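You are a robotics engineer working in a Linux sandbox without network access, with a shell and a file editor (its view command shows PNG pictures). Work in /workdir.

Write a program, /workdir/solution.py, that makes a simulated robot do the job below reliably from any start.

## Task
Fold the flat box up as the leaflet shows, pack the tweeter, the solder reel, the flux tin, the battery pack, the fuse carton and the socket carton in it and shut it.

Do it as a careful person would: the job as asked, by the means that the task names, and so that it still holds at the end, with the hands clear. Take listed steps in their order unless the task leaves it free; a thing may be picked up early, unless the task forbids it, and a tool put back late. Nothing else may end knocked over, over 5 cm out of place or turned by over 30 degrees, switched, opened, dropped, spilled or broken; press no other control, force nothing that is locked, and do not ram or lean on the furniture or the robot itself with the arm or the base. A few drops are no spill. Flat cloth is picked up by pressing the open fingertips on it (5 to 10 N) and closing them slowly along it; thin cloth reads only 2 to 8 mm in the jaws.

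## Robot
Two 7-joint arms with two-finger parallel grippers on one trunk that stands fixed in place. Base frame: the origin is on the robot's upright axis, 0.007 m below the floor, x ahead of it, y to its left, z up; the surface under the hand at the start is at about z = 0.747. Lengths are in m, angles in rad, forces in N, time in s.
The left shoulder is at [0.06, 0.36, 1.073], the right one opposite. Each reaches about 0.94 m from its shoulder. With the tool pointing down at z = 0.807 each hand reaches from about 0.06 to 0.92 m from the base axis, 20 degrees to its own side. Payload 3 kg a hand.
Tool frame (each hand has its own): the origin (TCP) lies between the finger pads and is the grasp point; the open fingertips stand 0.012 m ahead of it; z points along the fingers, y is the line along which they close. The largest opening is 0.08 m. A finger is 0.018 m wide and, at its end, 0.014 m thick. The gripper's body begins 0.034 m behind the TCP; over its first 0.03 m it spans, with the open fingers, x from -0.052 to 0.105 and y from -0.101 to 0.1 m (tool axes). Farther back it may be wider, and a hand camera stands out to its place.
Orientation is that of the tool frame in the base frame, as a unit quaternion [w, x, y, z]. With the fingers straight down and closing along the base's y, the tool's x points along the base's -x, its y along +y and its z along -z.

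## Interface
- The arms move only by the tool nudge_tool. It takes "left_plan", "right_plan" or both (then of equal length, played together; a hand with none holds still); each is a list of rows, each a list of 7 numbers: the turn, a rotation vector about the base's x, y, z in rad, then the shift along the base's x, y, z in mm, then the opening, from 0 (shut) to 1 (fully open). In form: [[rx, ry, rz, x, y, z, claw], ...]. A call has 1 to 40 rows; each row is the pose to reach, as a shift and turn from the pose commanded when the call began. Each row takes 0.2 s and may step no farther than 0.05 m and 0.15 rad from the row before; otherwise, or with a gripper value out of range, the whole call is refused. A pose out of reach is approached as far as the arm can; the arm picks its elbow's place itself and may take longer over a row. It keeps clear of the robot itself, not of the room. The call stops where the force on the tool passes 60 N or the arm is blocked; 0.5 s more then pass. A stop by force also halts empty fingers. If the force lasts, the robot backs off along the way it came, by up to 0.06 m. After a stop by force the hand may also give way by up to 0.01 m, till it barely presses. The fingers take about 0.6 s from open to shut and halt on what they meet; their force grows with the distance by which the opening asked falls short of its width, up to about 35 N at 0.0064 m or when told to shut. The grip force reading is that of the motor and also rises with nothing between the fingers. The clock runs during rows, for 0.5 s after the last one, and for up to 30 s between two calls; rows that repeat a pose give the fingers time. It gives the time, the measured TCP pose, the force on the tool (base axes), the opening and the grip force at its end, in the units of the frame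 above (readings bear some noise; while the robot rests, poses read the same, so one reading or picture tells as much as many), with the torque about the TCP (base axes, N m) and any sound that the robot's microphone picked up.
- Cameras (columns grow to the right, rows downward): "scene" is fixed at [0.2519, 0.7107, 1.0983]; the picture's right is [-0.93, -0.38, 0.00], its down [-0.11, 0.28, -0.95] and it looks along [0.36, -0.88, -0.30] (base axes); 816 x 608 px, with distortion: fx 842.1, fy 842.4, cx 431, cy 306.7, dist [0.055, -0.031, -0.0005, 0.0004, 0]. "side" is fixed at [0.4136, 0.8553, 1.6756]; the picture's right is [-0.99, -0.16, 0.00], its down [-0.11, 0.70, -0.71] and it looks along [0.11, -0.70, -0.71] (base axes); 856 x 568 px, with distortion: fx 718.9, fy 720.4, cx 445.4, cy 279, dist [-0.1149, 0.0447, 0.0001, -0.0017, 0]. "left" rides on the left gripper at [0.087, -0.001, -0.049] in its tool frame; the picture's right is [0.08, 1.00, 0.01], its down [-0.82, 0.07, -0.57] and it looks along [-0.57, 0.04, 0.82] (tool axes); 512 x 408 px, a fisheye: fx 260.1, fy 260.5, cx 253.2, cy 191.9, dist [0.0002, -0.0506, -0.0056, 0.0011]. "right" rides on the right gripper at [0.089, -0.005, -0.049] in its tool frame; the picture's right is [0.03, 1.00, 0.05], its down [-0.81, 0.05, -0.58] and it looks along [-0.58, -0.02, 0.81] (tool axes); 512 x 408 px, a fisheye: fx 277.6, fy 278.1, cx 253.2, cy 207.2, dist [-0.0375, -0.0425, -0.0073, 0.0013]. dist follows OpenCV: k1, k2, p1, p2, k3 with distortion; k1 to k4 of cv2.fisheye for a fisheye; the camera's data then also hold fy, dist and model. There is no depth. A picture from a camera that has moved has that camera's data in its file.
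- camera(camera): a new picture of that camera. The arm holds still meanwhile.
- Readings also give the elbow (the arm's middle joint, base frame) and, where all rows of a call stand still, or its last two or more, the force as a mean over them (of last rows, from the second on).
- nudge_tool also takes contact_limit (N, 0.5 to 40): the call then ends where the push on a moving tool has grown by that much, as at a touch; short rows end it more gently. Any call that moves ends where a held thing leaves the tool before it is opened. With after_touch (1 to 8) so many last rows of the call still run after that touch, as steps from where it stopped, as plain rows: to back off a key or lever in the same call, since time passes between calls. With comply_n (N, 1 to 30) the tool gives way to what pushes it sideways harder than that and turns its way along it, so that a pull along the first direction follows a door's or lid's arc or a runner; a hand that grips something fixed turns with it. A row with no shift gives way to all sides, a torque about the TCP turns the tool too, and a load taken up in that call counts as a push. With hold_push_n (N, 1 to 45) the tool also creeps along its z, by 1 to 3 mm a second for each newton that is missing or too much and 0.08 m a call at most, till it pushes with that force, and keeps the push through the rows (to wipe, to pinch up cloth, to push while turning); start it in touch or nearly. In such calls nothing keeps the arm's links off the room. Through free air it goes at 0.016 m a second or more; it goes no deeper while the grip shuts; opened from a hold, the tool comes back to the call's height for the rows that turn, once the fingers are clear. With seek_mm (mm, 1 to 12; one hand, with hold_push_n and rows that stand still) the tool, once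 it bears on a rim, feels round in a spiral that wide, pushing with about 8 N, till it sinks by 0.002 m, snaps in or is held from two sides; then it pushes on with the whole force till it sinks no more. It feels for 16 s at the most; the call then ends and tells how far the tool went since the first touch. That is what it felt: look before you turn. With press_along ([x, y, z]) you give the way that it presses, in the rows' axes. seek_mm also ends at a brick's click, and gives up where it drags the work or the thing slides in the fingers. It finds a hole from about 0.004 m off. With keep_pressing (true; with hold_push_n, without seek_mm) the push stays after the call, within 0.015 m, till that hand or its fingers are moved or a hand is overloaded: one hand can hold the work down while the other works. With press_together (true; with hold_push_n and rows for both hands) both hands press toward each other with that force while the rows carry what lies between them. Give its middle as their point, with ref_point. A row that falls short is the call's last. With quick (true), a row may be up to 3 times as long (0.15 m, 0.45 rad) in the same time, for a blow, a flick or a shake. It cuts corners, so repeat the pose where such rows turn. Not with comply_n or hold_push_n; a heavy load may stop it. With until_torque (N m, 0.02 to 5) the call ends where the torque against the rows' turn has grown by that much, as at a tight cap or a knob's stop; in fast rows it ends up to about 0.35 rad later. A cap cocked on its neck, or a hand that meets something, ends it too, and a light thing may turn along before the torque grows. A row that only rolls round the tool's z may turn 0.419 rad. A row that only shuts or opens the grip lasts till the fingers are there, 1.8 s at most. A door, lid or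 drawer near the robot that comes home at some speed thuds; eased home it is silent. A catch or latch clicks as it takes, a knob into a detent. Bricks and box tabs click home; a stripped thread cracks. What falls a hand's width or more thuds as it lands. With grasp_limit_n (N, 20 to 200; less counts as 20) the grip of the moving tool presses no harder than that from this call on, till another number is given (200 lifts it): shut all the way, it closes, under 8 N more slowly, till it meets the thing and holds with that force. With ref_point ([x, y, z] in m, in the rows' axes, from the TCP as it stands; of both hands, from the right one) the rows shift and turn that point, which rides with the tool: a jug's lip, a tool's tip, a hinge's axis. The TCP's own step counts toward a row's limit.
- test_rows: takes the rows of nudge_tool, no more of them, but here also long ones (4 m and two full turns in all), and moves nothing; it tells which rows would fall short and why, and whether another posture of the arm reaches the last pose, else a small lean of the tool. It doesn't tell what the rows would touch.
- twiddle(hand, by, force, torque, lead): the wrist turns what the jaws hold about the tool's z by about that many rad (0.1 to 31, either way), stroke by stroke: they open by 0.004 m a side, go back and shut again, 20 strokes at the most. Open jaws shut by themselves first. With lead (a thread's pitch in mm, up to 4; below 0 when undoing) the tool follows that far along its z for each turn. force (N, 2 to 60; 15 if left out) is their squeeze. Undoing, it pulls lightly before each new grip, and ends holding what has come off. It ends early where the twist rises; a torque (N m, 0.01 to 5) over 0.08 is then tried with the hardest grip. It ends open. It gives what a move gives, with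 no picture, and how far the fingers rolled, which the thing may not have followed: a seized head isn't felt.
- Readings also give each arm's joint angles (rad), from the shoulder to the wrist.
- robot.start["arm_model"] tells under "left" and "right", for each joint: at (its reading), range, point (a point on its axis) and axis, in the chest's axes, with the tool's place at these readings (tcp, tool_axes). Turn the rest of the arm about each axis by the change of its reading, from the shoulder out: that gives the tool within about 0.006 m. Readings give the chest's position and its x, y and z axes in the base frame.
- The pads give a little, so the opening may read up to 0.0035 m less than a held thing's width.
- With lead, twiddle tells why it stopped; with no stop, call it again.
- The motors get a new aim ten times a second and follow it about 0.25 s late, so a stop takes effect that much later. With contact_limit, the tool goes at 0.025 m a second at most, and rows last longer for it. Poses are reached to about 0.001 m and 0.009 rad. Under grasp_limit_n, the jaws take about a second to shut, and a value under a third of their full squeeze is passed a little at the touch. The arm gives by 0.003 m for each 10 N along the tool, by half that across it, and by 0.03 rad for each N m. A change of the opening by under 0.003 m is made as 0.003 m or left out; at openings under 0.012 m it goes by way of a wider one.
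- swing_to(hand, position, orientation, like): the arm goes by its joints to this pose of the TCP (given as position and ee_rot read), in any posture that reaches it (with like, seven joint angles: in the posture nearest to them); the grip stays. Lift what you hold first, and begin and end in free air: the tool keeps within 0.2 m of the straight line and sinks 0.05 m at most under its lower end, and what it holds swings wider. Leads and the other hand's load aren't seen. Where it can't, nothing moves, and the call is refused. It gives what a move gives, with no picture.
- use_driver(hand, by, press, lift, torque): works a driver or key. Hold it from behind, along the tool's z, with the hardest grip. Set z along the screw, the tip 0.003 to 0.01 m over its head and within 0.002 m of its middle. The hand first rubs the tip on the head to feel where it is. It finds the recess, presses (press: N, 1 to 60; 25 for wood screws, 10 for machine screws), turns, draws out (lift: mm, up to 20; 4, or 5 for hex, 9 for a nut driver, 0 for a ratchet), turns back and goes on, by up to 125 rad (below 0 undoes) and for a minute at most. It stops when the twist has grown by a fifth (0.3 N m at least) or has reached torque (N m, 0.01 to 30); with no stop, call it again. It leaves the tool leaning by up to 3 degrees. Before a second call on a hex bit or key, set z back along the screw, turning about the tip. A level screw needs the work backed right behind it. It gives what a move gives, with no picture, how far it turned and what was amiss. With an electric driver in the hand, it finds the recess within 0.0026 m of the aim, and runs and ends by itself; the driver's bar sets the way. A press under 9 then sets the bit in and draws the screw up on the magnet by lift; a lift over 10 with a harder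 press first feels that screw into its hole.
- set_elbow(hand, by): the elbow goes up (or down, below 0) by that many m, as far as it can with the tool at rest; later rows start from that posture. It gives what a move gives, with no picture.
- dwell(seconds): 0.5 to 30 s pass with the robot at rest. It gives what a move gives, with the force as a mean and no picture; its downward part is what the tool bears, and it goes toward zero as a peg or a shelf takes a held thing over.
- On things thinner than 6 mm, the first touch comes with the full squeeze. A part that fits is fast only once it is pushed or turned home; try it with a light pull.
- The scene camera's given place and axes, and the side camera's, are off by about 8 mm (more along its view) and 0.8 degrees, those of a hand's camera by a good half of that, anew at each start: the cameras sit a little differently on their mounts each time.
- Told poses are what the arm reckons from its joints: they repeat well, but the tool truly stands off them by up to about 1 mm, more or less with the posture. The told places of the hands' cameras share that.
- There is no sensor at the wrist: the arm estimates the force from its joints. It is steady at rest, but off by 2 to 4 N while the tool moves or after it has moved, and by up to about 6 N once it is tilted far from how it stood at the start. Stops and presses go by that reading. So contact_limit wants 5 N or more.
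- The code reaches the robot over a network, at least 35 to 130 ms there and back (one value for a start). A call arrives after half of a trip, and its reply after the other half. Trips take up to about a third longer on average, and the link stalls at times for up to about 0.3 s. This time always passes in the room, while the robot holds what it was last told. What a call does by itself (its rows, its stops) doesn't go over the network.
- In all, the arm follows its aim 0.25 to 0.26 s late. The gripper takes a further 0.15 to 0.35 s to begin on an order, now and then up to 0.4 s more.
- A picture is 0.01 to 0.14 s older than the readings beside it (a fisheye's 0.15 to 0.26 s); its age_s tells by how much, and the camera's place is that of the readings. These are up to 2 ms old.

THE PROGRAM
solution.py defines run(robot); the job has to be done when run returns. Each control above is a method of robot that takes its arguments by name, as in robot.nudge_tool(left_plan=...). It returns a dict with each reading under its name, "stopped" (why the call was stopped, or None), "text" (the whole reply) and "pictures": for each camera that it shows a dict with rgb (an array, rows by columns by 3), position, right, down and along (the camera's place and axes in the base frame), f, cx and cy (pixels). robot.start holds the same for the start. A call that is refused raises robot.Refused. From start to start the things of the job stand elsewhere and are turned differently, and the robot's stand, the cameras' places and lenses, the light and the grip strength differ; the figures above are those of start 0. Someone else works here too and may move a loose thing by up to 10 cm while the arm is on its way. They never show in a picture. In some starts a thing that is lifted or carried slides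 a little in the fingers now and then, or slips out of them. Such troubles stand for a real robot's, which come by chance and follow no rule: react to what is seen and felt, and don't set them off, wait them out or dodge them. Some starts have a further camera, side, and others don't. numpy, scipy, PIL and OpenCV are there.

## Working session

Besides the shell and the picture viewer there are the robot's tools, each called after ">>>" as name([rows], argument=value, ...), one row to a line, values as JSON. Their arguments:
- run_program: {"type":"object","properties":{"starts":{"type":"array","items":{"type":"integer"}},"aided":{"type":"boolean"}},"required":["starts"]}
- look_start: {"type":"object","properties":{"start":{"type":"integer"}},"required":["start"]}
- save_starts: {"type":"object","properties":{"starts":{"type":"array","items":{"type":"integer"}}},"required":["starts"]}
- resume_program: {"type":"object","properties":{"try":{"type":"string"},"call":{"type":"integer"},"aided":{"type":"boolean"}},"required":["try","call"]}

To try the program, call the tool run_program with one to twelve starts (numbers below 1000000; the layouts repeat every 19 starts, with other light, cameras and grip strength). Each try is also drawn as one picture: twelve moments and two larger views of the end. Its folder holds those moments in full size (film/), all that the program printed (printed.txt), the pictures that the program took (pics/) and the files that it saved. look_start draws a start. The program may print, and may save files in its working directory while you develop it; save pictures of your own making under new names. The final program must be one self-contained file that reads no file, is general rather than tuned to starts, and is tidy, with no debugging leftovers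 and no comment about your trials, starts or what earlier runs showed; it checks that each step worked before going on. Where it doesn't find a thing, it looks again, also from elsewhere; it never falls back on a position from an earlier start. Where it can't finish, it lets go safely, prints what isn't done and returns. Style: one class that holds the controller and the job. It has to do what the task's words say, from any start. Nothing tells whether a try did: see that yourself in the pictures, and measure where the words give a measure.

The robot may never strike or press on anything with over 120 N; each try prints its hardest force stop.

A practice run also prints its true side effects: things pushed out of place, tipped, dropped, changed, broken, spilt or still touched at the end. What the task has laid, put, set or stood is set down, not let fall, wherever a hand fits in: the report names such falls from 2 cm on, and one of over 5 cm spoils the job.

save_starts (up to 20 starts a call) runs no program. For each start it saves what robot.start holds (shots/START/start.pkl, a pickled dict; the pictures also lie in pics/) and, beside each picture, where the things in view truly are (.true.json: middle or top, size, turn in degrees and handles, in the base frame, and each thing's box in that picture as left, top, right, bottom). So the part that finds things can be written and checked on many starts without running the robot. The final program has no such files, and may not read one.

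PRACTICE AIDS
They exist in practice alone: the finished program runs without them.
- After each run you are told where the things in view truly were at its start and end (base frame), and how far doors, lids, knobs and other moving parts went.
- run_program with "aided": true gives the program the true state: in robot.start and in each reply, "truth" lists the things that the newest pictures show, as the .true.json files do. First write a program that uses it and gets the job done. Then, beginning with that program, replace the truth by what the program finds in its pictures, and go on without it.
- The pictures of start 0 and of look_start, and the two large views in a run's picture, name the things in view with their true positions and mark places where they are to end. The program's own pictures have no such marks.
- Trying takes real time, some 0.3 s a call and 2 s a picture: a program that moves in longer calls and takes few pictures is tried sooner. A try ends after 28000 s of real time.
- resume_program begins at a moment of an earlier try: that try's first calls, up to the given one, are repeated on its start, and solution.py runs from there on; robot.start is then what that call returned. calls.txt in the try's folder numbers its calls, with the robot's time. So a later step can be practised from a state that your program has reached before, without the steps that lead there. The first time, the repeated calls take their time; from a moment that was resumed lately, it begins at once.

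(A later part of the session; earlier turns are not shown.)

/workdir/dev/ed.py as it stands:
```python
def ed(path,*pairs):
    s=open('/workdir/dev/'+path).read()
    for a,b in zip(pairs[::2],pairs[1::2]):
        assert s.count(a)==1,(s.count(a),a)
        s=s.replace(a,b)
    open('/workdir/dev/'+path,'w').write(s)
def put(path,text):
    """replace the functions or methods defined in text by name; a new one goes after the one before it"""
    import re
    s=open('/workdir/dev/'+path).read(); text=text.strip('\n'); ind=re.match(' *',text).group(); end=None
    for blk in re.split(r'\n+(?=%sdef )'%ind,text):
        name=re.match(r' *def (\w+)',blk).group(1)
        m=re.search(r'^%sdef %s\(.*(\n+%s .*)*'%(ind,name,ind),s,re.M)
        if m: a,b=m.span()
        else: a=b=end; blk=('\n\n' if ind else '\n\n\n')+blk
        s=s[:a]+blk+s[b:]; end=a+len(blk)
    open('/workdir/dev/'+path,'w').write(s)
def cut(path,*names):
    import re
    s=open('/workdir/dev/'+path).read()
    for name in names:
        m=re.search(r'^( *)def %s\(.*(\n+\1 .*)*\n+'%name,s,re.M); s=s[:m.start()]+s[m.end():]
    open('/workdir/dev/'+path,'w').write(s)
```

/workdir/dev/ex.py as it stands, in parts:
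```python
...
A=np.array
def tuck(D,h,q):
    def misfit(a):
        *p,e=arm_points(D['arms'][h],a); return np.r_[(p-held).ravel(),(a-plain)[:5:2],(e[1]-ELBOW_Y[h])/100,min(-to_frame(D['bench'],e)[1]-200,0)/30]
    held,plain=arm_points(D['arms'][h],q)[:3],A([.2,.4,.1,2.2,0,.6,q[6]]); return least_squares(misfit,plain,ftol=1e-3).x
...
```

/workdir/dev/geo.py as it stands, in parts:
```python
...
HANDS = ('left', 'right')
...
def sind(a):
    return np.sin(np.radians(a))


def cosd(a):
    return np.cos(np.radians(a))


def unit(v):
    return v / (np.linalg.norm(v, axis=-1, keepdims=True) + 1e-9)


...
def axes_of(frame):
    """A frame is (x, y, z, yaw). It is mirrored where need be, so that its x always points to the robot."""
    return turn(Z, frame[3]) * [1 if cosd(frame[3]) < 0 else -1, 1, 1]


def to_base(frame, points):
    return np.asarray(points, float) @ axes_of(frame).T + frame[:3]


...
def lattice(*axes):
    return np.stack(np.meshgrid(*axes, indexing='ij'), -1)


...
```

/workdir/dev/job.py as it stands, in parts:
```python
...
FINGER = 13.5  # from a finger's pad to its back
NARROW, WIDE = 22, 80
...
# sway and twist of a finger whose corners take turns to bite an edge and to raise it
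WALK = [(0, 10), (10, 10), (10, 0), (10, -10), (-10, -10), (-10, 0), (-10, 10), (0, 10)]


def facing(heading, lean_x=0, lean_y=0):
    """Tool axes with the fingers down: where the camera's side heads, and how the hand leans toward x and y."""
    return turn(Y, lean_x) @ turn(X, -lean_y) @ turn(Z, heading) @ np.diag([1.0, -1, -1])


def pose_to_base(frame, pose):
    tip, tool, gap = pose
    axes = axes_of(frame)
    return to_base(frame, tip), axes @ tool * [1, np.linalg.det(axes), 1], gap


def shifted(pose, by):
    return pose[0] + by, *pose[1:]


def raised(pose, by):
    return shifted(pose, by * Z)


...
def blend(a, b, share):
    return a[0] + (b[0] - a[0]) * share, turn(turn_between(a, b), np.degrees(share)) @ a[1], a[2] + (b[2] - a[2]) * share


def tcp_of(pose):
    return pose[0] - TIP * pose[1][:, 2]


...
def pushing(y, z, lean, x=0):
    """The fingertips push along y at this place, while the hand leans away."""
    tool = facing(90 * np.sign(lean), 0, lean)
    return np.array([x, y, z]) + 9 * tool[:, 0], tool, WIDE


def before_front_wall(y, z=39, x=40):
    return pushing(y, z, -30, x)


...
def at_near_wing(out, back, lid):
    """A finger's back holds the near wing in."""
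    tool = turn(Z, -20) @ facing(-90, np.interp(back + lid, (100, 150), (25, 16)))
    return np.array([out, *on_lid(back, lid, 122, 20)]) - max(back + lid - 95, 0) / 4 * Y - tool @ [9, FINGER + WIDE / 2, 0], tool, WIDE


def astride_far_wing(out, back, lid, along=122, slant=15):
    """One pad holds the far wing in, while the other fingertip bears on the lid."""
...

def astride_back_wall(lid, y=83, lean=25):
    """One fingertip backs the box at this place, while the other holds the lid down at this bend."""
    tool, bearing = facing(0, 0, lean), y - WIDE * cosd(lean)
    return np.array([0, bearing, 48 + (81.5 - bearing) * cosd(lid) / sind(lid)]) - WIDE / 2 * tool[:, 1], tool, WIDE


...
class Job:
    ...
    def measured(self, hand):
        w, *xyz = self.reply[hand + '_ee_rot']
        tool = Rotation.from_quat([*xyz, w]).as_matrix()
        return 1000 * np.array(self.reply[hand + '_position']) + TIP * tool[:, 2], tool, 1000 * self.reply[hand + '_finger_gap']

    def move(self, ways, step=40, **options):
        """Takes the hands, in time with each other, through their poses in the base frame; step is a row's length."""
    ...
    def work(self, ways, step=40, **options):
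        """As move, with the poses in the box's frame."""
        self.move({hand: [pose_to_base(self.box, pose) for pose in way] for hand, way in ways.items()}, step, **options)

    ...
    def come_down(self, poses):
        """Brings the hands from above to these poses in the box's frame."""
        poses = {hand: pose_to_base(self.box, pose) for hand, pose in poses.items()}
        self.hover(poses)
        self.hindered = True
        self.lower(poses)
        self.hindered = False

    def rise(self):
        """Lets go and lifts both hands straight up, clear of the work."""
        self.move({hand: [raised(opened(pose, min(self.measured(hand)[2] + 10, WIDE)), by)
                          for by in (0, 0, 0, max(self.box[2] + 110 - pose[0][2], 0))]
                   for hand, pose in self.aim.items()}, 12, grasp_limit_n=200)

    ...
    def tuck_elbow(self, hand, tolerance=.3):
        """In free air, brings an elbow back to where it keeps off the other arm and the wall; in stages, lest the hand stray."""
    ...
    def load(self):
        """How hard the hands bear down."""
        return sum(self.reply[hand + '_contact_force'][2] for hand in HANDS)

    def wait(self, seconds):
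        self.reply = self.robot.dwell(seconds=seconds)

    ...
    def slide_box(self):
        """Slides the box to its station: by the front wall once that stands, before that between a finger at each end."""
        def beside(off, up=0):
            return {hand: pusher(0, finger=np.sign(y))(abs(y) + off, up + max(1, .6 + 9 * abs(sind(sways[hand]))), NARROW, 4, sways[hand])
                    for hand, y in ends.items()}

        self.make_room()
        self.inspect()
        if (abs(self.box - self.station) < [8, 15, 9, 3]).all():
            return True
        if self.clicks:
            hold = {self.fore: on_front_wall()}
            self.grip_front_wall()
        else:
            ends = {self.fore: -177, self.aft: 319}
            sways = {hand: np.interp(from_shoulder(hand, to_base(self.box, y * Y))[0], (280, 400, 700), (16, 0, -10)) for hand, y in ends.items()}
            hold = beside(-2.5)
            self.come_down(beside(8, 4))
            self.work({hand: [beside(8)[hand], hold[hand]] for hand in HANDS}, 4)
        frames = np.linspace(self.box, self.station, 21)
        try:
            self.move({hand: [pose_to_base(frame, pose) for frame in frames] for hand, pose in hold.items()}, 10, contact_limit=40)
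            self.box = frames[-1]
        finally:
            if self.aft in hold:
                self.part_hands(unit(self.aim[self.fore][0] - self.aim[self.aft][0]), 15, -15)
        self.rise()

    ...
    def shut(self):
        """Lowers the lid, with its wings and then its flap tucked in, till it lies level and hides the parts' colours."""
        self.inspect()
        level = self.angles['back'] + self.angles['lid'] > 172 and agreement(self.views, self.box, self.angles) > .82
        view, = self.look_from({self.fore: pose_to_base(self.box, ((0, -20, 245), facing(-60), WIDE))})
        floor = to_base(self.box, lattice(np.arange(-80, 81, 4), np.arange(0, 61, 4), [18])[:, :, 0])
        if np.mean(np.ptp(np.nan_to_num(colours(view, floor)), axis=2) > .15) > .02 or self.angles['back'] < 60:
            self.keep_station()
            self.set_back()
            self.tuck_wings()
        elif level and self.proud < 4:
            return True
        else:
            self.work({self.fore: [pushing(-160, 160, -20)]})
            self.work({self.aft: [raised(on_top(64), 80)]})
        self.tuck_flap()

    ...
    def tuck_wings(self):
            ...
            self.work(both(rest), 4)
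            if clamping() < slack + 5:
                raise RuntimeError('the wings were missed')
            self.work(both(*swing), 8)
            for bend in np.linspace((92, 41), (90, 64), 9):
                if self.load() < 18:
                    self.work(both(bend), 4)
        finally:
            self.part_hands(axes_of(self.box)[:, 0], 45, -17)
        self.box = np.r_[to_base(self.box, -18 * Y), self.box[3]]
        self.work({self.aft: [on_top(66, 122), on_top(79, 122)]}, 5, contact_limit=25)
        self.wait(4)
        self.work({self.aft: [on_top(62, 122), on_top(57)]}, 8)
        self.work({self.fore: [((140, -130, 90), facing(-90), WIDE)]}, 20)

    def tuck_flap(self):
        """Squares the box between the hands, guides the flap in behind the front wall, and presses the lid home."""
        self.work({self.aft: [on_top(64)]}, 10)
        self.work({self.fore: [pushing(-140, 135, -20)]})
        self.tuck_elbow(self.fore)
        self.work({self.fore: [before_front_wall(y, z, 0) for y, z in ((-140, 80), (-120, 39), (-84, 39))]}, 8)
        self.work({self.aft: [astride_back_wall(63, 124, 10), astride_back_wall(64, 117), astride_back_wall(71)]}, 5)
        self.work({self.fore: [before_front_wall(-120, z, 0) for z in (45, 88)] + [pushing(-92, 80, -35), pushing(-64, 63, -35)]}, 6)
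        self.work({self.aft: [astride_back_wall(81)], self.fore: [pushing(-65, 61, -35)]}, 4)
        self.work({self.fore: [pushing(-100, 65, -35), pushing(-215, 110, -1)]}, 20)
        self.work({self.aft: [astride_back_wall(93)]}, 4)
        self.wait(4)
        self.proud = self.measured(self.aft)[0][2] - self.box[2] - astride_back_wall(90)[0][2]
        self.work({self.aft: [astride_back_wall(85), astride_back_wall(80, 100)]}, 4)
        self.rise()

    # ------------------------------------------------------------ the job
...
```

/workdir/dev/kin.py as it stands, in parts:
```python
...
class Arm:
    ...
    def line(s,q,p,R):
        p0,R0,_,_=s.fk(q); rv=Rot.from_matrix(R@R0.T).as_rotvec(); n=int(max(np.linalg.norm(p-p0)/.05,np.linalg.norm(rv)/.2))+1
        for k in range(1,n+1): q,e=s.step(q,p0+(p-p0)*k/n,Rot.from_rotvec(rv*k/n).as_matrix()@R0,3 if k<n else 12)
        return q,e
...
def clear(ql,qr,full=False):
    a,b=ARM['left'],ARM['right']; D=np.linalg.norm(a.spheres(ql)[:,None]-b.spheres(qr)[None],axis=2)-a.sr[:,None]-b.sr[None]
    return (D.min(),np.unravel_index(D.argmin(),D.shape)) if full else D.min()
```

```bash
cd /workdir/dev; python - <<'EOF'
import pickle,glob
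for f in sorted(glob.glob('/workdir/runs/145_*/rep.txt')):
    n=[l for l in open(f) if '#17' in l][0].split()[0]; print(f.split('/')[3][9:],round(pickle.load(open(f.replace('rep.txt',n+'.pkl'),'rb'))['proud'],1),end='; ')
from ed import *
cut('job.py','astride_back_wall')
put('job.py','''
def on_top(lid, y=83, gap=WIDE, lean=25):
    """One fingertip holds the lid down at this bend. The rear finger's pad is at y, unless told otherwise behind the back wall."""
    tool = facing(0, 0, lean)
    edges = y * Y + np.outer([-FINGER, gap, gap + FINGER], tool[:, 1])
    z = max(48 + (81.5 - edge[1]) * cosd(lid) / sind(lid) - edge[2] for edge in edges if edge[1] < 81.5)
    return y * Y + z * Z + gap / 2 * tool[:, 1], tool, gap
''')
put('job.py','''
    def part_hands(self, *shifts):
        """Frees what is clamped between the fore hand and the aft hand."""
        self.move({hand: [shifted(self.aim[hand], by)] for hand, by in zip((self.fore, self.aft), shifts)}, 8)
''')
put('job.py','''
    def tuck_flap(self):
        """Squares the box between the hands, guides the flap in behind the front wall, and presses the lid home."""
        self.work({self.fore: [pushing(-150, 135, -20)]})
        self.tuck_elbow(self.fore)
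        self.work({self.fore: [pushing(y, z, -30) for y, z in ((-145, 80), (-125, 39), (-84, 39))]}, 8)
        self.work({self.aft: [on_top(70)]}, 5)
        self.work({self.fore: [pushing(-120, 45, -30)] + [pushing(y, z, -35) for y, z in ((-120, 88), (-92, 82), (-64, 65))]}, 6)
        self.work({self.aft: [on_top(81)], self.fore: [pushing(-65, 61, -35)]}, 4)
        self.work({self.fore: [pushing(-100, 65, -35), pushing(-215, 110, -1)]}, 20)
        self.work({self.aft: [on_top(93)]}, 4)
        self.wait(4)
        self.proud = self.measured(self.aft)[0][2] - self.box[2] - on_top(90)[0][2]
        self.work({self.aft: [on_top(85), on_top(80, 100)]}, 4)
        self.rise()
''')
cut('job.py','before_front_wall')
ed('job.py',"self.part_hands(unit(self.aim[self.fore][0] - self.aim[self.aft][0]), 15, -15)","self.part_hands(*np.outer([15, -15], unit(self.aim[self.fore][0] - self.aim[self.aft][0])))",
"self.part_hands(axes_of(self.box)[:, 0], 45, -17)","self.part_hands(axes_of(self.box) @ [45, 0, 0], axes_of(self.box) @ [-17, 0, 8])",
"-18 * Y), self.box[3]]","-23 * Y), self.box[3]]",
"""        self.work({self.aft: [on_top(66, 122), on_top(79, 122)]}, 5, contact_limit=25)
        self.wait(4)
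        self.work({self.aft: [on_top(62, 122), on_top(57)]}, 8)
        self.work({self.fore: [((140, -130, 90), facing(-90), WIDE)]}, 20)
""","""        self.work({self.fore: [((160, -180, 100), facing(-90), WIDE)]}, 20)
        self.work({self.aft: [astride_far_wing(105, 90, 64, slant=-4)] + [on_top(64, *stride) for stride in STRIDES]}, 5)
""",
"""            self.work({self.fore: [pushing(-160, 160, -20)]})
            self.work({self.aft: [raised(on_top(64), 80)]})
""","""            self.work({self.fore: [pushing(-160, 160, -20)]})
            self.come_down({self.aft: on_top(64, *STRIDES[-1])})
""",
"self.proud < 4","self.proud < 2",
"""(-10, 10), (0, 10)]
""","""(-10, 10), (0, 10)]
# place, opening and lean of fingers that step back along the lid; a finger that slid would drag the box with it
STRIDES = [(37, 54, 14), (33, 54, 26), (34, 54, 36), (34, 0, 36), (34, 0, 14), (112, WIDE, 14), (106, WIDE, 25)]
""")
EOF
cat > ex4.py <<'EOF'
exec(open('ex.py').read().split("W={")[0])
import re
a,b=astride_far_wing(105,90,64,slant=-4),on_top(64,*STRIDES[0])
for t,R,g in [blend(a,b,s) for s in np.linspace(0,1,5)]+[on_top(64,*s) for s in STRIDES[1:]]:
    o=[]
    for f in (1,-1):
        c=t+lattice([-9,9],[f*g/2,f*(g/2+13.5)],[0]).reshape(-1,3)@R.T; h=(c[:,2]-48)*sind(64)+(c[:,1]-81.5)*cosd(64)
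        o+=[c[h.argmin()].round(),float(h.min().round(1))]
    print(*o)
for run in ('145_start62','145_start51','145_start25','145_start84'):
    n=int([l for l in open(f'/workdir/runs/{run}/rep.txt') if '#16' in l][0].split()[0])
    D=pickle.load(open(f'/workdir/runs/{run}/{n}.pkl','rb')); box=D['box']; F,B=D['fore'],D['aft']; box=np.r_[to_base(box,-23*Y),box[3]]
    m=[int(l.split()[0]) for l in open(f'/workdir/runs/{run}/log.txt') if 'part_hands' in l and int(l.split()[0])>n][0]
    J={e[0]:e[2] for e in map(eval,open(f'/workdir/runs/{run}/joints.txt'))}; Q=dict(zip(HANDS,map(A,J[m])))
    P={F:at_near_wing(130,90,64),B:astride_far_wing(102,90,64)}; out=[]
    for k,(h,w) in enumerate([(F,((160,-180,100),facing(-90),80)),(B,a),*[(B,on_top(64,*s)) for s in STRIDES],(F,pushing(-150,135,-20)),(F,pushing(-84,39,-30)),(B,on_top(70)),(F,pushing(-64,63,-35)),(B,on_top(81))]):
        w=(A(w[0],float),*w[1:]); c=[]
        for s in np.linspace(0,1,6)[1:]:
            p=pose_to_base(box,blend(P[h],w,s)); Q[h],e=kin.ARM[h].line(Q[h],tcp_of(p)/1000,p[1]); c.append(1000*kin.clear(*Q.values())-1e3*(e>1e-3))
        P[h]=w; out.append(int(min(c)))
        if k==9: Q[F]=tuck(D,F,Q[F])
    print(run,box.round(),F,out,Q[B].round(1))
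EOF
python ex4.py
```

```text
25 -2.6; 46 -1.2; 51 1.0; 56 -3.2; 62 2.0; 84 -3.0; 85 -1.7; 86 -0.2; 87 -0.3; 88 -1.0; 89 -0.3; 90 3.4; [-12. -28. 100.] -0.8 [-105.  -25.  106.] 5.7
[ -6. -39. 102.] -4.5 [-86.  -4. 101.] 10.3
[ -6. -43. 103.] -5.4 [-62.  14.  95.] 13.1
[ -8. -39. 103.] -3.7 [-36.  28.  90.] 14.3
[  9. -28. 102.] -0.0 [-9. 37. 85.] 14.0
[ -9. -16.  95.] -0.0 [-9. 33. 72.] -0.0
[ -9. -10. 106.] 11.7 [-9. 45. 66.] -0.0
[-9. 34. 74.] 2.3 [-9. 45. 66.] 0.0
[-9. 21. 78.] 0.0 [-9. 34. 74.] 2.8
[-9. 21. 77.] -0.0 [ -9. 112.  55.] 19.4
[-9. 21. 77.] -0.0 [ -9. 106.  38.] 1.6
145_start62 [529.  53. 735. 180.] left [88, 76, 78, 93, 120, 139, 102, 107, 134, 115, 71, 52, 50, 49] [ 0.5  0.6  0.1  2.1  1.   0.3 -0.3]
145_start51 [ 562. -113.  731.  366.] right [88, 107, 87, 98, 115, 137, 109, 114, 139, 139, 93, 74, 73, 67] [0.3 0.7 0.4 2.  0.5 0.2 0.3]
145_start25 [501.  54. 750. 176.] left [89, 92, 87, 106, 121, 139, 120, 125, 149, 106, 73, 58, 58, 58] [ 0.4  0.5  0.3  2.2  1.   0.2 -0.2]
145_start84 [562.  43. 741. 176.] left [89, 86, 87, 98, 121, 139, 109, 114, 139, 154, 96, 77, 73, 67] [ 0.4  0.6  0.3  2.1  0.8  0.3 -0.1]
```

```bash
cd /workdir/dev; ls; cat ../solution.py | head -30; wc -l job.py geo.py
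```

```text
F
G
H
L
R
S
T
__pycache__
a.png
b.png
build.py
cam.py
cfg.py
cg.py
cv.py
drift.py
driver.py
ed.py
evp.py
ex.py
ex2.py
ex3.py
ex4.py
ex_latch.py
fake.py
fp.py
geo.py
geo_ctx11a.py
hc.py
hv.py
hv2.py
iv.py
jj.py
jl.py
job.py
job_ctx10a.py
job_ctx11.py
job_ctx11a.py
job_ctx13.py
job_ctx14.py
job_ctx15.py
job_ctx16a.py
job_ctx16b.py
job_ctx17a.py
job_ctx17b.py
job_ctx6.py
job_ctx8a.py
job_ctx9a.py
kin.py
lib.py
m_scene.png
meet.pkl
mont.py
mv.py
p.sh
pair.py
pv.py
q.py
q2.py
q3.py
sh.py
steps.py
summ.py
surveys.txt
sv.py
t.py
t62.py
tl.py
tr.py
tv.py
tw.pkl
tw.py
tw2.py
tw3.py
tw4.py
tw5.py
wl.py
wrap.py
import sys; sys.path.insert(0,'/workdir/dev')
from wrap import *
def run(robot):
    j=Dev(robot)
    try:
        j.go(0,1); print(j.bench,j.station); j.go(1)
    except (RuntimeError,TimeoutError) as e: print(e)
 1010 job.py
  448 geo.py
 1458 total
```

```bash
cd /workdir/dev; sed -n 1,520p job.py
```

```text
from geo import *


# ---------------------------------------------------------------- poses of a hand
# A pose is (the place between the fingertips, the tool's axes, the opening).

TIP, WRIST = 12, 220  # from the fingertips to the TCP and to the wrist
FINGER = 13.5  # from a finger's pad to its back
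NARROW, WIDE = 22, 80
SHOULDERS = {'left': np.array([60, 360, 0]), 'right': np.array([60, -360, 0])}
ELBOW_Y = {'left': 480, 'right': -340}

# sway and twist of a finger whose corners take turns to bite an edge and to raise it
WALK = [(0, 10), (10, 10), (10, 0), (10, -10), (-10, -10), (-10, 0), (-10, 10), (0, 10)]
# place, opening and lean of fingers that step back along the lid; a finger that slid would drag the box with it
STRIDES = [(37, 54, 14), (33, 54, 26), (34, 54, 36), (34, 0, 36), (34, 0, 14), (112, WIDE, 14), (106, WIDE, 25)]


def facing(heading, lean_x=0, lean_y=0):
    """Tool axes with the fingers down: where the camera's side heads, and how the hand leans toward x and y."""
    return turn(Y, lean_x) @ turn(X, -lean_y) @ turn(Z, heading) @ np.diag([1.0, -1, -1])


def pose_to_base(frame, pose):
    tip, tool, gap = pose
    axes = axes_of(frame)
    return to_base(frame, tip), axes @ tool * [1, np.linalg.det(axes), 1], gap


def shifted(pose, by):
    return pose[0] + by, *pose[1:]


def raised(pose, by):
    return shifted(pose, by * Z)


def opened(pose, gap):
    return *pose[:2], gap


def turn_between(a, b):
    return Rotation.from_matrix(b[1] @ a[1].T).as_rotvec()


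def blend(a, b, share):
    return a[0] + (b[0] - a[0]) * share, turn(turn_between(a, b), np.degrees(share)) @ a[1], a[2] + (b[2] - a[2]) * share


def tcp_of(pose):
    return pose[0] - TIP * pose[1][:, 2]


def elbow_drift(a, b):
    """How far the right elbow may swing out while its hand goes from one pose to another."""
    x, y, z = b[0] - a[0] - WRIST * (b[1] - a[1])[:, 2]
    return np.linalg.norm([.2 * x, .9 * min(y, 0), .4 * z]) + 35 * np.linalg.norm(turn_between(a, b))


def pusher(heading, through=(0, 0, 0), finger=1, usual_sway=0):
    """Poses that set one finger's back against the box, by its distance out from a point and its height."""
    upright = facing(heading)
    along, inward = upright[:, 0], finger * upright[:, 1]

    def pose(out, z, gap=WIDE, lean=0, sway=usual_sway, twist=0):
        tool = turn(np.cross(along, inward), twist) @ turn(np.cross(Z, inward), lean) @ turn(np.cross(along, Z), sway) @ upright
        return through - out * inward + z * Z - finger * (FINGER + gap / 2) * tool[:, 1], tool, gap

    return pose


def on_face(crease, radius, angle):
    """Distance out and height of a point on the outer face of a panel that is folded by this angle."""
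    return crease + radius * cosd(angle) + CARD / 2 * sind(angle), radius * sind(angle) + CARD / 2 * (1 - cosd(angle))


def on_lid(back, lid, along, inside):
    """y and z of a point that rides on the lid."""
    slope = back + lid
    return (81.5 + 45 * cosd(back) + along * cosd(slope) - inside * sind(slope),
            CARD / 2 + 45 * sind(back) + along * sind(slope) + inside * cosd(slope))


def on_front_wall(tilt=0):
    """A grip on the front wall that tilts the box over its front edge."""
    return -83 * Y + turn(X, tilt) @ [0, 5, 22], turn(X, tilt) @ facing(0), 0


def pushing(y, z, lean, x=0):
    """The fingertips push along y at this place, while the hand leans away."""
    tool = facing(90 * np.sign(lean), 0, lean)
    return np.array([x, y, z]) + 9 * tool[:, 0], tool, WIDE


def at_lid_end(slope, length, depth):
    """A finger bears the lid's end at this slope. It must not drag downward, which would bend the lid and not the back wall."""
    lid, slant = np.interp(slope, (0, 60, 117), (0, 24, 35)), min(18, 90 - slope)
    y, z = on_lid(slope - lid, lid, length, -CARD / 2)
    return pushing(y - 3 - depth * sind(slant), max(z - depth * cosd(slant), 10), 18, -100)


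def at_near_wing(out, back, lid):
    """A finger's back holds the near wing in."""
    tool = turn(Z, -20) @ facing(-90, np.interp(back + lid, (100, 150), (25, 16)))
    return np.array([out, *on_lid(back, lid, 122, 20)]) - max(back + lid - 95, 0) / 4 * Y - tool @ [9, FINGER + WIDE / 2, 0], tool, WIDE


def astride_far_wing(out, back, lid, along=122, slant=15):
    """One pad holds the far wing in, while the other fingertip bears on the lid."""
    rise = min(90, 180 - back - lid)
    across = np.array([cosd(slant), sind(slant) * sind(rise), sind(slant) * cosd(rise)])
    down = unit(across * across[2] - Z)
    tool = turn(X, min(back + lid - 90, 0)) @ np.column_stack([np.cross(across, down), across, down])
    bearing = np.array([WIDE * cosd(slant) - out, *on_lid(back, lid, along, -CARD / 2)])
    return bearing + tool @ [9, -WIDE / 2, 0], tool, WIDE


def on_top(lid, y=83, gap=WIDE, lean=25):
    """One fingertip holds the lid down at this bend. The rear finger's pad is at y, unless told otherwise behind the back wall."""
    tool = facing(0, 0, lean)
    edges = y * Y + np.outer([-FINGER, gap, gap + FINGER], tool[:, 1])
    z = max(48 + (81.5 - edge[1]) * cosd(lid) / sind(lid) - edge[2] for edge in edges if edge[1] < 81.5)
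    return y * Y + z * Z + gap / 2 * tool[:, 1], tool, gap


def room(obstacles, pose):
    """How far the hand stays from the obstacles, which are given by points on their tops."""
    tip, tool, gap = pose
    near = obstacles[(apart(obstacles, tip) < 180) & (obstacles[:, 2] > tip[2] - .5)]
    points = (np.concatenate([np.minimum(near, [np.inf, np.inf, tip[2] + up]) for up in (15, 55, 130)]) - tip) @ tool
    points[:, 1] = abs(points[:, 1])
    blocks = [((-9, gap / 2, -46), (9, gap / 2 + FINGER, 0)), ((-10, gap / 2, -46), (10, gap / 2 + 28, -28)),
              ((-32, 0, -300), (32, 101, -46)), ((-55, 0, -300), (114, 35, -46))]
    beyond = np.array([np.maximum(low - points, points - high) for low, high in blocks])
    return np.min(np.linalg.norm(beyond.clip(0), axis=2) + beyond.max(2).clip(None, 0), initial=99)


def arm_points(model, joints):
    """Three points that ride on the tool, and the elbow, for these joint angles."""
    points = np.array(model['tcp']) + np.eye(3) / 5
    for k in range(6, -1, -1):
        pivot = np.array(model['point'][k])
        points = (np.array([*points, *[pivot] * (k == 3)]) - pivot) @ turn(model['axis'][k], np.degrees(joints[k] - model['at'][k])).T + pivot
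    return 1000 * points


def from_shoulder(hand, points):
    """How far these points lie from a shoulder, seen from above, and the heading back to it."""
    x, y, _ = np.moveaxis(SHOULDERS[hand] - points[..., :3], -1, 0)
    return np.hypot(x, y), np.degrees(np.arctan2(y, x))


def rim_of(frame, size):
    """Points round the top of a part, which is a disc where its length and width agree."""
    ring = RING if size[0] == size[1] else RING / abs(RING).max(1, keepdims=True)
    return to_base(frame, (ring / 2 + Z) * size)


# half width, least y and greatest y of the room that box and fingers need on the bench, and the hands above it
MOVING_ZONES = [(145, -180, 322), (15, -234, 376)]
FOLDING_ZONES = MOVING_ZONES + [(200, -50, 50), (190, 170, 270), (47, 300, 380)], [(272, -70, 70), (260, 150, 290), (60, -330, 470)]
SHUTTING_ZONES = [(150, -90, 330)], [(200, -150, 420)]


def within(zones, frame, points, margin):
    x, y, _ = np.moveaxis(to_frame(frame, points), -1, 0)
    return np.any([np.hypot(np.maximum(abs(x) - half, 0), y - np.clip(y, low, high)) < margin
                   for half, low, high in zones], axis=0)


# the angles between which creases come to rest
UPRIGHT = dict.fromkeys(('side+', 'side-'), (68, 100))
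LATCHED = dict.fromkeys(('front', 'top', 'inner', 'side+', 'side-', 'front ear+', 'front ear-'), (80, 100))
# how the lid may be found once it has been raised
LID_STATES = [{'back': back, 'lid': lid, 'flap': max(lid, 66), 'wing+': wing, 'wing-': wing}
              for back, lid, wing in ((8, 45, 50), (40, 12, 55), (50, 60, 45), (84, 70, 87), (90, 90, 87))]

ATTEMPTS = 7
IN_REACH = np.array([600, 0, 740, 180.0])  # the middle of the region that is searched for the blank
TIGHT_BENCH = np.array([300, -500, 740, 180.0])  # till the bench is seen, the wall at its end is taken to be close
ROUGH_SIZE = np.array([56, 56, 23])  # holds any part, however it is turned
# where each part is to lie in the box, and the heading that keeps the fingers clear of the ears there
SLOTS = {'tweeter': (0, 42, 0), 'solder reel': (-50, 40, -35), 'flux tin': (50, 40, 35),
         'battery pack': (2, -22, 0), 'fuse carton': (58, -22, 0), 'socket carton': (-57, -22, 0)}


class Job:
    """Folds the box, packs it and shuts it. Lengths are in mm and angles in degrees.

    In the box's frame, y points to the lid and x to the robot. The fore hand is the one at the front wall,
    the aft hand the one at the lid. A step that goes wrong raises RuntimeError.
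    """

    def __init__(self, robot):
        self.robot, self.reply, self.arms = robot, robot.start, robot.start['arm_model']
        self.aim = {hand: self.measured(hand) for hand in HANDS}
        self.clicks, self.proud, self.loose = 0, np.inf, tuple(PARTS)
        self.made = self.hindered = False
        self.seats = {hand: np.zeros(6) for hand in HANDS}
        self.whites = {hand: np.ones(3) for hand in HANDS}
        self.fore, self.aft = HANDS
        self.box, self.bench = IN_REACH.copy(), TIGHT_BENCH
        self.station = self.wood = self.heights = None
        self.angles = dict.fromkeys(PANELS, 0.0)
        self.views, self.balked, self.outcomes, self.parts = [], [], [], {}

    # ------------------------------------------------------------ controller

    def measured(self, hand):
        w, *xyz = self.reply[hand + '_ee_rot']
        tool = Rotation.from_quat([*xyz, w]).as_matrix()
        return 1000 * np.array(self.reply[hand + '_position']) + TIP * tool[:, 2], tool, 1000 * self.reply[hand + '_finger_gap']

    def move(self, ways, step=40, **options):
        """Takes the hands, in time with each other, through their poses in the base frame; step is a row's length."""
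        rows, last, self.views = [], self.aim, []
        for k in range(max(map(len, ways.values()))):
            goal = {hand: way[min(k, len(way) - 1)] for hand, way in ways.items()}
            count = max(max(np.linalg.norm(goal[hand][0] - last[hand][0]) / step,
                            np.linalg.norm(turn_between(last[hand], goal[hand])) / .145) for hand in ways)
            rows += [{hand: blend(last[hand], goal[hand], share) for hand in ways}
                     for share in np.linspace(0, 1, int(count - 1e-6) + 2)[1:]]
            last = goal
        while rows:
            count = self.safe_count(rows[:40])
            part, rows = rows[:count], rows[count:]
            plans = {hand + '_plan': [np.r_[turn_between(self.aim[hand], row[hand]), tcp_of(row[hand]) - tcp_of(self.aim[hand]),
                                            np.clip(row[hand][2] / WIDE, 0, 1)].tolist() for row in part] for hand in ways}
            self.reply = self.robot.nudge_tool(**plans, **options)
            self.aim.update(part[-1])
            self.clicks += sum(line.count('click') for line in self.reply['text'].splitlines() if line.startswith('heard'))
            if self.reply['stopped'] or 'out of reach' in self.reply['text']:
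                self.aim = {hand: opened(self.measured(hand), self.aim[hand][2]) for hand in HANDS}
                raise RuntimeError(self.reply['stopped'] or 'out of reach')

    def work(self, ways, step=40, **options):
        """As move, with the poses in the box's frame."""
        self.move({hand: [pose_to_base(self.box, pose) for pose in way] for hand, way in ways.items()}, step, **options)

    def off_wall(self, elbow):
        return -to_frame(self.bench, elbow)[1]

    def elbow_room(self):
        return self.off_wall(1000 * np.array(self.reply['right_elbow']))

    def safe_count(self, rows):
        """How many of these rows can be played before the right elbow, which drifts as its hand moves, may near the wall."""
        drifts = np.maximum.accumulate([elbow_drift(self.aim['right'], row.get('right', self.aim['right'])) for row in rows])
        if drifts[-1] > max(self.elbow_room() - 140, 5) and self.elbow_room() < 175:
            self.tuck_elbow('right', .05)
        return max(1, np.sum(drifts <= max(self.elbow_room() - 140, 5)))

    def lower(self, poses):
        """Lowers the hands to their poses, feeling for anything in the way."""
        self.move({hand: [raised(pose, 28)] for hand, pose in poses.items()}, 11)
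        self.move({hand: [pose] for hand, pose in poses.items()}, 5, contact_limit=12)

    def hover(self, poses):
        """Brings the hands over their poses, clear of the work."""
        self.move({hand: [raised(pose, self.box[2] + 95 - pose[0][2])] for hand, pose in poses.items()})
        for hand in poses:
            self.tuck_elbow(hand)

    def come_down(self, poses):
        """Brings the hands from above to these poses in the box's frame."""
        poses = {hand: pose_to_base(self.box, pose) for hand, pose in poses.items()}
        self.hover(poses)
        self.hindered = True
        self.lower(poses)
        self.hindered = False

    def rise(self):
        """Lets go and lifts both hands straight up, clear of the work."""
        self.move({hand: [raised(opened(pose, min(self.measured(hand)[2] + 10, WIDE)), by)
                          for by in (0, 0, 0, max(self.box[2] + 110 - pose[0][2], 0))]
                   for hand, pose in self.aim.items()}, 12, grasp_limit_n=200)

    def part_hands(self, *shifts):
        """Frees what is clamped between the fore hand and the aft hand."""
        self.move({hand: [shifted(self.aim[hand], by)] for hand, by in zip((self.fore, self.aft), shifts)}, 8)

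    def spread(self, hand):
        self.move({hand: [opened(self.aim[hand], WIDE)] * 6})

    def tuck_elbow(self, hand, tolerance=.3):
        """In free air, brings an elbow back to where it keeps off the other arm and the wall; in stages, lest the hand stray."""
        def misfit(angles):
            *points, elbow = arm_points(self.arms[hand], angles)
            return np.r_[(points - held).ravel(), (angles - plain)[:5:2],
                         (elbow[1] - ELBOW_Y[hand]) / 100, min(self.off_wall(elbow) - 200, 0) / 30]

        joints = np.array(self.reply[hand + '_joint angles'])
        held, plain = arm_points(self.arms[hand], joints)[:3], np.array([.2, .4, .1, 2.2, 0, .6, joints[6]])
        goal = least_squares(misfit, plain, ftol=1e-3).x
        *xyz, w = Rotation.from_matrix(self.aim[hand][1]).as_quat().tolist()
        for like in np.linspace(joints, goal, int((abs(goal - joints).max() - tolerance) / .45 + 2))[1:]:
            self.reply = self.robot.swing_to(hand=hand, position=(tcp_of(self.aim[hand]) / 1000).tolist(),
                                             orientation=[w, *xyz], like=like.tolist())

    def load(self):
        """How hard the hands bear down."""
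        return sum(self.reply[hand + '_contact_force'][2] for hand in HANDS)

    def wait(self, seconds):
        self.reply = self.robot.dwell(seconds=seconds)

    def achieve(self, task, step, *arguments):
        """Repeats a step, which looks before it acts, till it finds that nothing is left for it to do."""
        for _ in range(ATTEMPTS):
            try:
                if step(*arguments):
                    return
            except (RuntimeError, ValueError, self.robot.Refused) as setback:
                print(f'Setback in {task}: {setback}')
                self.back_off()
        raise TimeoutError(task)

    def back_off(self):
        with suppress(RuntimeError, self.robot.Refused):
            self.rise()
        for hand in HANDS:
            with suppress(self.robot.Refused):
                self.tuck_elbow(hand)

    def look_from(self, poses):
        self.move({hand: [pose] * 3 for hand, pose in poses.items()})
        views = []
        for hand in poses:
            pose = self.measured(hand)
            picture = self.robot.camera(camera=hand)['pictures'][hand]
            views.append({**make_view(picture, tcp_of(pose), *pose[1:], self.seats[hand]), 'white': self.whites[hand]})
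        for hand in poses:
            self.tuck_elbow(hand)
        return views

    # ------------------------------------------------------------ finding things

    def look_around(self, ahead=0):
        views = []
        for x, ys, z, heading, tilt in ((450, (400, -300), 1070, 0, 15), (600, (270, -270), 1050, 25, 20), (520, (170, -170), 1020, -65, 5)):
            views += self.look_from({hand: (np.array([x + ahead, y, z]), turn(Z, np.sign(y) * heading) @ facing(180, tilt), WIDE)
                                     for hand, y in zip(HANDS, ys)})
        return views

    def gauge_height(self):
        """Feels for the blank's top with both hands."""
        heights = []
        poses = {self.fore: (np.array([0, -115, 14]), facing(0), 0), self.aft: (np.array([-60, 200, 14]), facing(0), 0)}
        self.come_down(poses)
        for depth in range(3, 34, 3):
            self.work({hand: [raised(pose, -depth)] for hand, pose in poses.items()})
            for hand in list(poses):
                if self.measured(hand)[0][2] > self.aim[hand][0][2] + 2.5:
                    heights.append(self.measured(hand)[0][2] - CARD)
                    del poses[hand]
            if not poses:
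                self.box[2] = np.mean(heights)
                return self.rise()
        raise RuntimeError('the blank was not felt')

    def survey(self):
        """Finds the blank, which also serves to calibrate the cameras, charts the bench and finds the parts."""
        views = self.look_around()
        self.box = find_box(views[2:], IN_REACH, self.angles, (220, 300), np.arange(-90, 270, 6))
        self.box = fit_box(views, self.box, self.angles, calibrate=True)[0]
        if agreement(views, self.box, self.angles) < .75:
            raise RuntimeError('the flat box was not found')
        self.fore, self.aft = HANDS if cosd(self.box[3]) < 0 else HANDS[::-1]
        self.gauge_height()
        self.box = fit_box(views, self.box, self.angles, calibrate=True, level=False, reaches=(6, 4, 3))[0]
        card = to_base(self.box, lattice(np.linspace(-80, 80, 9), np.linspace(-160, 260, 20), [CARD])[:, :, 0])
        for k, hand in enumerate(HANDS):
            self.whites[hand][:] = np.nanmedian([sample(view['rgb'], project(view, card)) for view in views[k::2]], axis=(0, 1, 2))
        self.wood, self.bench, self.heights = chart_bench(views, self.box)
        self.spot_parts(views)
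        self.sight_all()
        self.station = self.work_place()
        return True

    def spot_parts(self, views, ruled_out=()):
        """Notes the rough places of the parts that are not known exactly."""
        free = (morph(self.heights >= TALL, cv2.MORPH_DILATE, 9) == 0) & (to_frame(self.bench, CELLS)[..., 0] < -10)
        free &= (CELLS[..., 0] < 960) & (abs(CELLS[..., 1]) < 620)
        for place in ruled_out:
            free &= apart(CELLS, place) > 30
        for name, place in find_parts(views, self.wood, free, self.box[2]).items():
            if name not in self.parts or self.parts[name][1] is ROUGH_SIZE:
                self.parts[name] = np.r_[place, 180], ROUGH_SIZE

    def inspect(self):
        """Looks at the box from both ends; if it is not there, all over the bench."""
        self.views = self.views or self.look_from(
            {self.fore: pose_to_base(self.box, ((min(20, self.box[0] - 495), -140, 220), facing(-60), WIDE)),
             self.aft: pose_to_base(self.box, ((-45, 240, 240), facing(95), WIDE))})
        if not (self.locate(self.views, 0) or self.locate(self.views, 128)):
            self.locate(self.look_around(), 320)
            raise RuntimeError('the box is not where it was')

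    def locate(self, views, span):
        """Updates the box's place, searching within this span, and how far the fold at hand has got."""
        shapes = [{**self.angles, **outcome} for outcome in [{}, *self.outcomes]]
        loose = sorted(set(['lid'] * bool(self.angles['lid'])).union(*self.outcomes))
        frames = [find_box(views, self.box, shape, (span, span), np.arange(-48, 49, 6)) if span else self.box for shape in shapes]
        for _ in range(2):
            frame, angles = max((fit_box(views, *guess, loose) for guess in zip(frames, shapes)), key=lambda fit: support(views, *fit).sum())
            frames = [frame] * len(shapes)
        if agreement(views, frame, angles) > (.5 if span else .75):
            self.box, self.angles = frame, angles
            return True

    def close_up(self, hand, place):
        """Looks down on this place from close by, with the other hand out of the way."""
        def over(point):
            reach, home = from_shoulder(hand, point)
            x, y, _ = to_frame(self.bench, SHOULDERS[hand] - turn(Z, home)[:, 0] * np.clip(reach + 20, 300, 785))
            return to_base(self.bench, [x, min(y, -135), 130]), facing(home), WIDE

        other = HANDS[hand == 'left']
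        self.move({other: [(SHOULDERS[other] * .95 + [380, 0, self.box[2] + 250], facing(180), WIDE)], hand: [over(self.aim[hand][0])]})
        return self.look_from({hand: over(place)})[0]

    def refit(self, view, name, span):
        """Updates a part's frame and size, if it shows in this picture within the span of where it was."""
        others = [place for other, (place, _) in self.parts.items() if other != name]
        found = fit_part(view, name, self.parts[name][0], self.wood, others, span)
        if found:
            self.parts[name] = found
        return bool(found)

    def sight(self, name):
        """Finds a part exactly, and its neighbours: where it was, else in the box, else anywhere. Returns the hand that is over it.

        Two views have to agree on its place, which they do not for a likeness of it that stands higher.
        """
        tried, guesses = [], [self.box]
        for k in range(10):
            if name not in self.parts and guesses:
                self.parts[name] = guesses.pop(), ROUGH_SIZE
            if name not in self.parts:
                self.spot_parts(self.look_around(k % 3 * 60), tried)
            if name not in self.parts:
                continue
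            place, size = self.parts[name]
            hand = HANDS[int(place[1] < 0)]
            view = self.close_up(hand, place)
            tried.append(place)
            if not self.refit(view, name, 135):
                del self.parts[name]
                continue
            self.heights[(apart(CELLS, place) < 48) & (self.heights < TALL)] = 0
            if apart(self.parts[name][0], place) < (25 if size is ROUGH_SIZE else 10):
                for other, (at, _) in self.parts.items():
                    if other != name and apart(at, place) < 110:
                        self.refit(view, other, 55)
                return hand
        raise RuntimeError(f'the {name} was not found')

    def sight_all(self):
        for name in self.loose:
            self.achieve(f'finding the {name}', self.sight, name)
        self.hindered = False

    def take(self, hand, name):
        """Grips a part where there is most room. Returns whether that grip is fit for packing."""
        place, size = self.parts[name]
        breadth = np.median(size)  # a part on its side is hard to tell from one that lies flat
        reach, home = from_shoulder(hand, place)
        stretch = np.interp(reach, (255, 300, 790, 830, 862), (-14, 0, 0, 11, 24))
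        tip, obstacles, grips = place[:3] + 6 * Z, self.obstacles(name), []
        for by, slack in product(range(0, 360, 10 if size[0] == size[1] else 90), (22, 12)):
            swivel, width = abs((place[3] + by - home + 180) % 360 - 180), size[0] if by % 180 else breadth
            for lean in [stretch / cosd(swivel)] * bool(swivel < 50) if stretch else (0, -15, 15) * bool(swivel < 110):
                heading, short = turn(Z, place[3] + by), np.interp(lean, (24, 28), (0, 11))
                grip, fit = (tip + short * heading[:, 0], heading @ facing(0, min(lean, 24)), width + slack), not lean and width <= breadth
                balked = sum(np.linalg.norm(tip - other[0]) < 15 and np.linalg.norm(turn_between(grip, other) * [3, 3, 1]) < .6
                             for other in self.balked)
                merit = min(room(obstacles, grip), 12) + slack / 5 - swivel / 50 - abs(lean) / 9 + 7 * fit - 15 * balked
                grips.append((merit, width, grip, fit))
        _, width, grip, fit = max(grips, key=lambda entry: entry[0])
        self.balked.append(grip)
        self.hover({hand: grip})
        self.lower({hand: grip})
        self.balked.pop()
        if 'carton' in name:
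            self.close_gently(hand, width)
        else:
            self.move({hand: [opened(grip, 0)] * 3}, grasp_limit_n=20)
        if not min(size) - 8 < self.measured(hand)[2] < width + 6:
            raise RuntimeError(f'the {name} was missed')
        return fit

    def close_gently(self, hand, width):
        """Closes the jaws to less than a millimetre under a carton's true width; beyond that they would crush it.

        They only move by whole millimetres, so each try starts from an opening whose fraction quick orders have changed.
        """
        pose, widest, stalls = self.aim[hand], width + 4.5, 0
        while widest > 15 and stalls < 60:
            wider = opened(raised(pose, 1.5), np.clip(pose[2], widest + 11, widest + 17))
            with suppress(RuntimeError):
                self.move({hand: [wider, opened(pose, widest + 4)] * 5}, grasp_limit_n=200)
            self.wait(.7)
            gap = self.measured(hand)[2]
            gap -= np.floor(gap - widest + .48 + stalls / 100)
            self.move({hand: [opened(pose, gap)] * 3 + [opened(raised(pose, 3), gap)] * 2})
            if self.reply[hand + '_gripper_force'] > .75:
                return
            gap = max(gap, self.measured(hand)[2])
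            widest, stalls = (gap, 0) if gap < widest else (widest, stalls + 1)
        raise RuntimeError('the carton was missed')

    def carry(self, hand, name, goal):
        """Takes the held part just over what lies between and sets it down, or back where it was if the goal is taken."""
        obstacles = self.obstacles(name)
        obstacles[obstacles[:, 2] >= self.box[2] + TALL, 2] = self.box[2] + 70
        for end in (opened(goal, self.aim[hand][2]), self.aim[hand]):
            way = [blend(self.aim[hand], end, share) for share in np.linspace(0, 1, int(np.linalg.norm(end[0] - self.aim[hand][0]) / 25) + 2)]
            distances = apart(obstacles, np.array([[tip] for tip, _, _ in way]))
            levels = np.max(obstacles[:, 2] - .5 * np.maximum(distances - 55, 0), axis=1, initial=self.box[2] + 12) + 23
            way = [raised(pose, level - pose[0][2]) for pose, level in zip(way, levels)]
```

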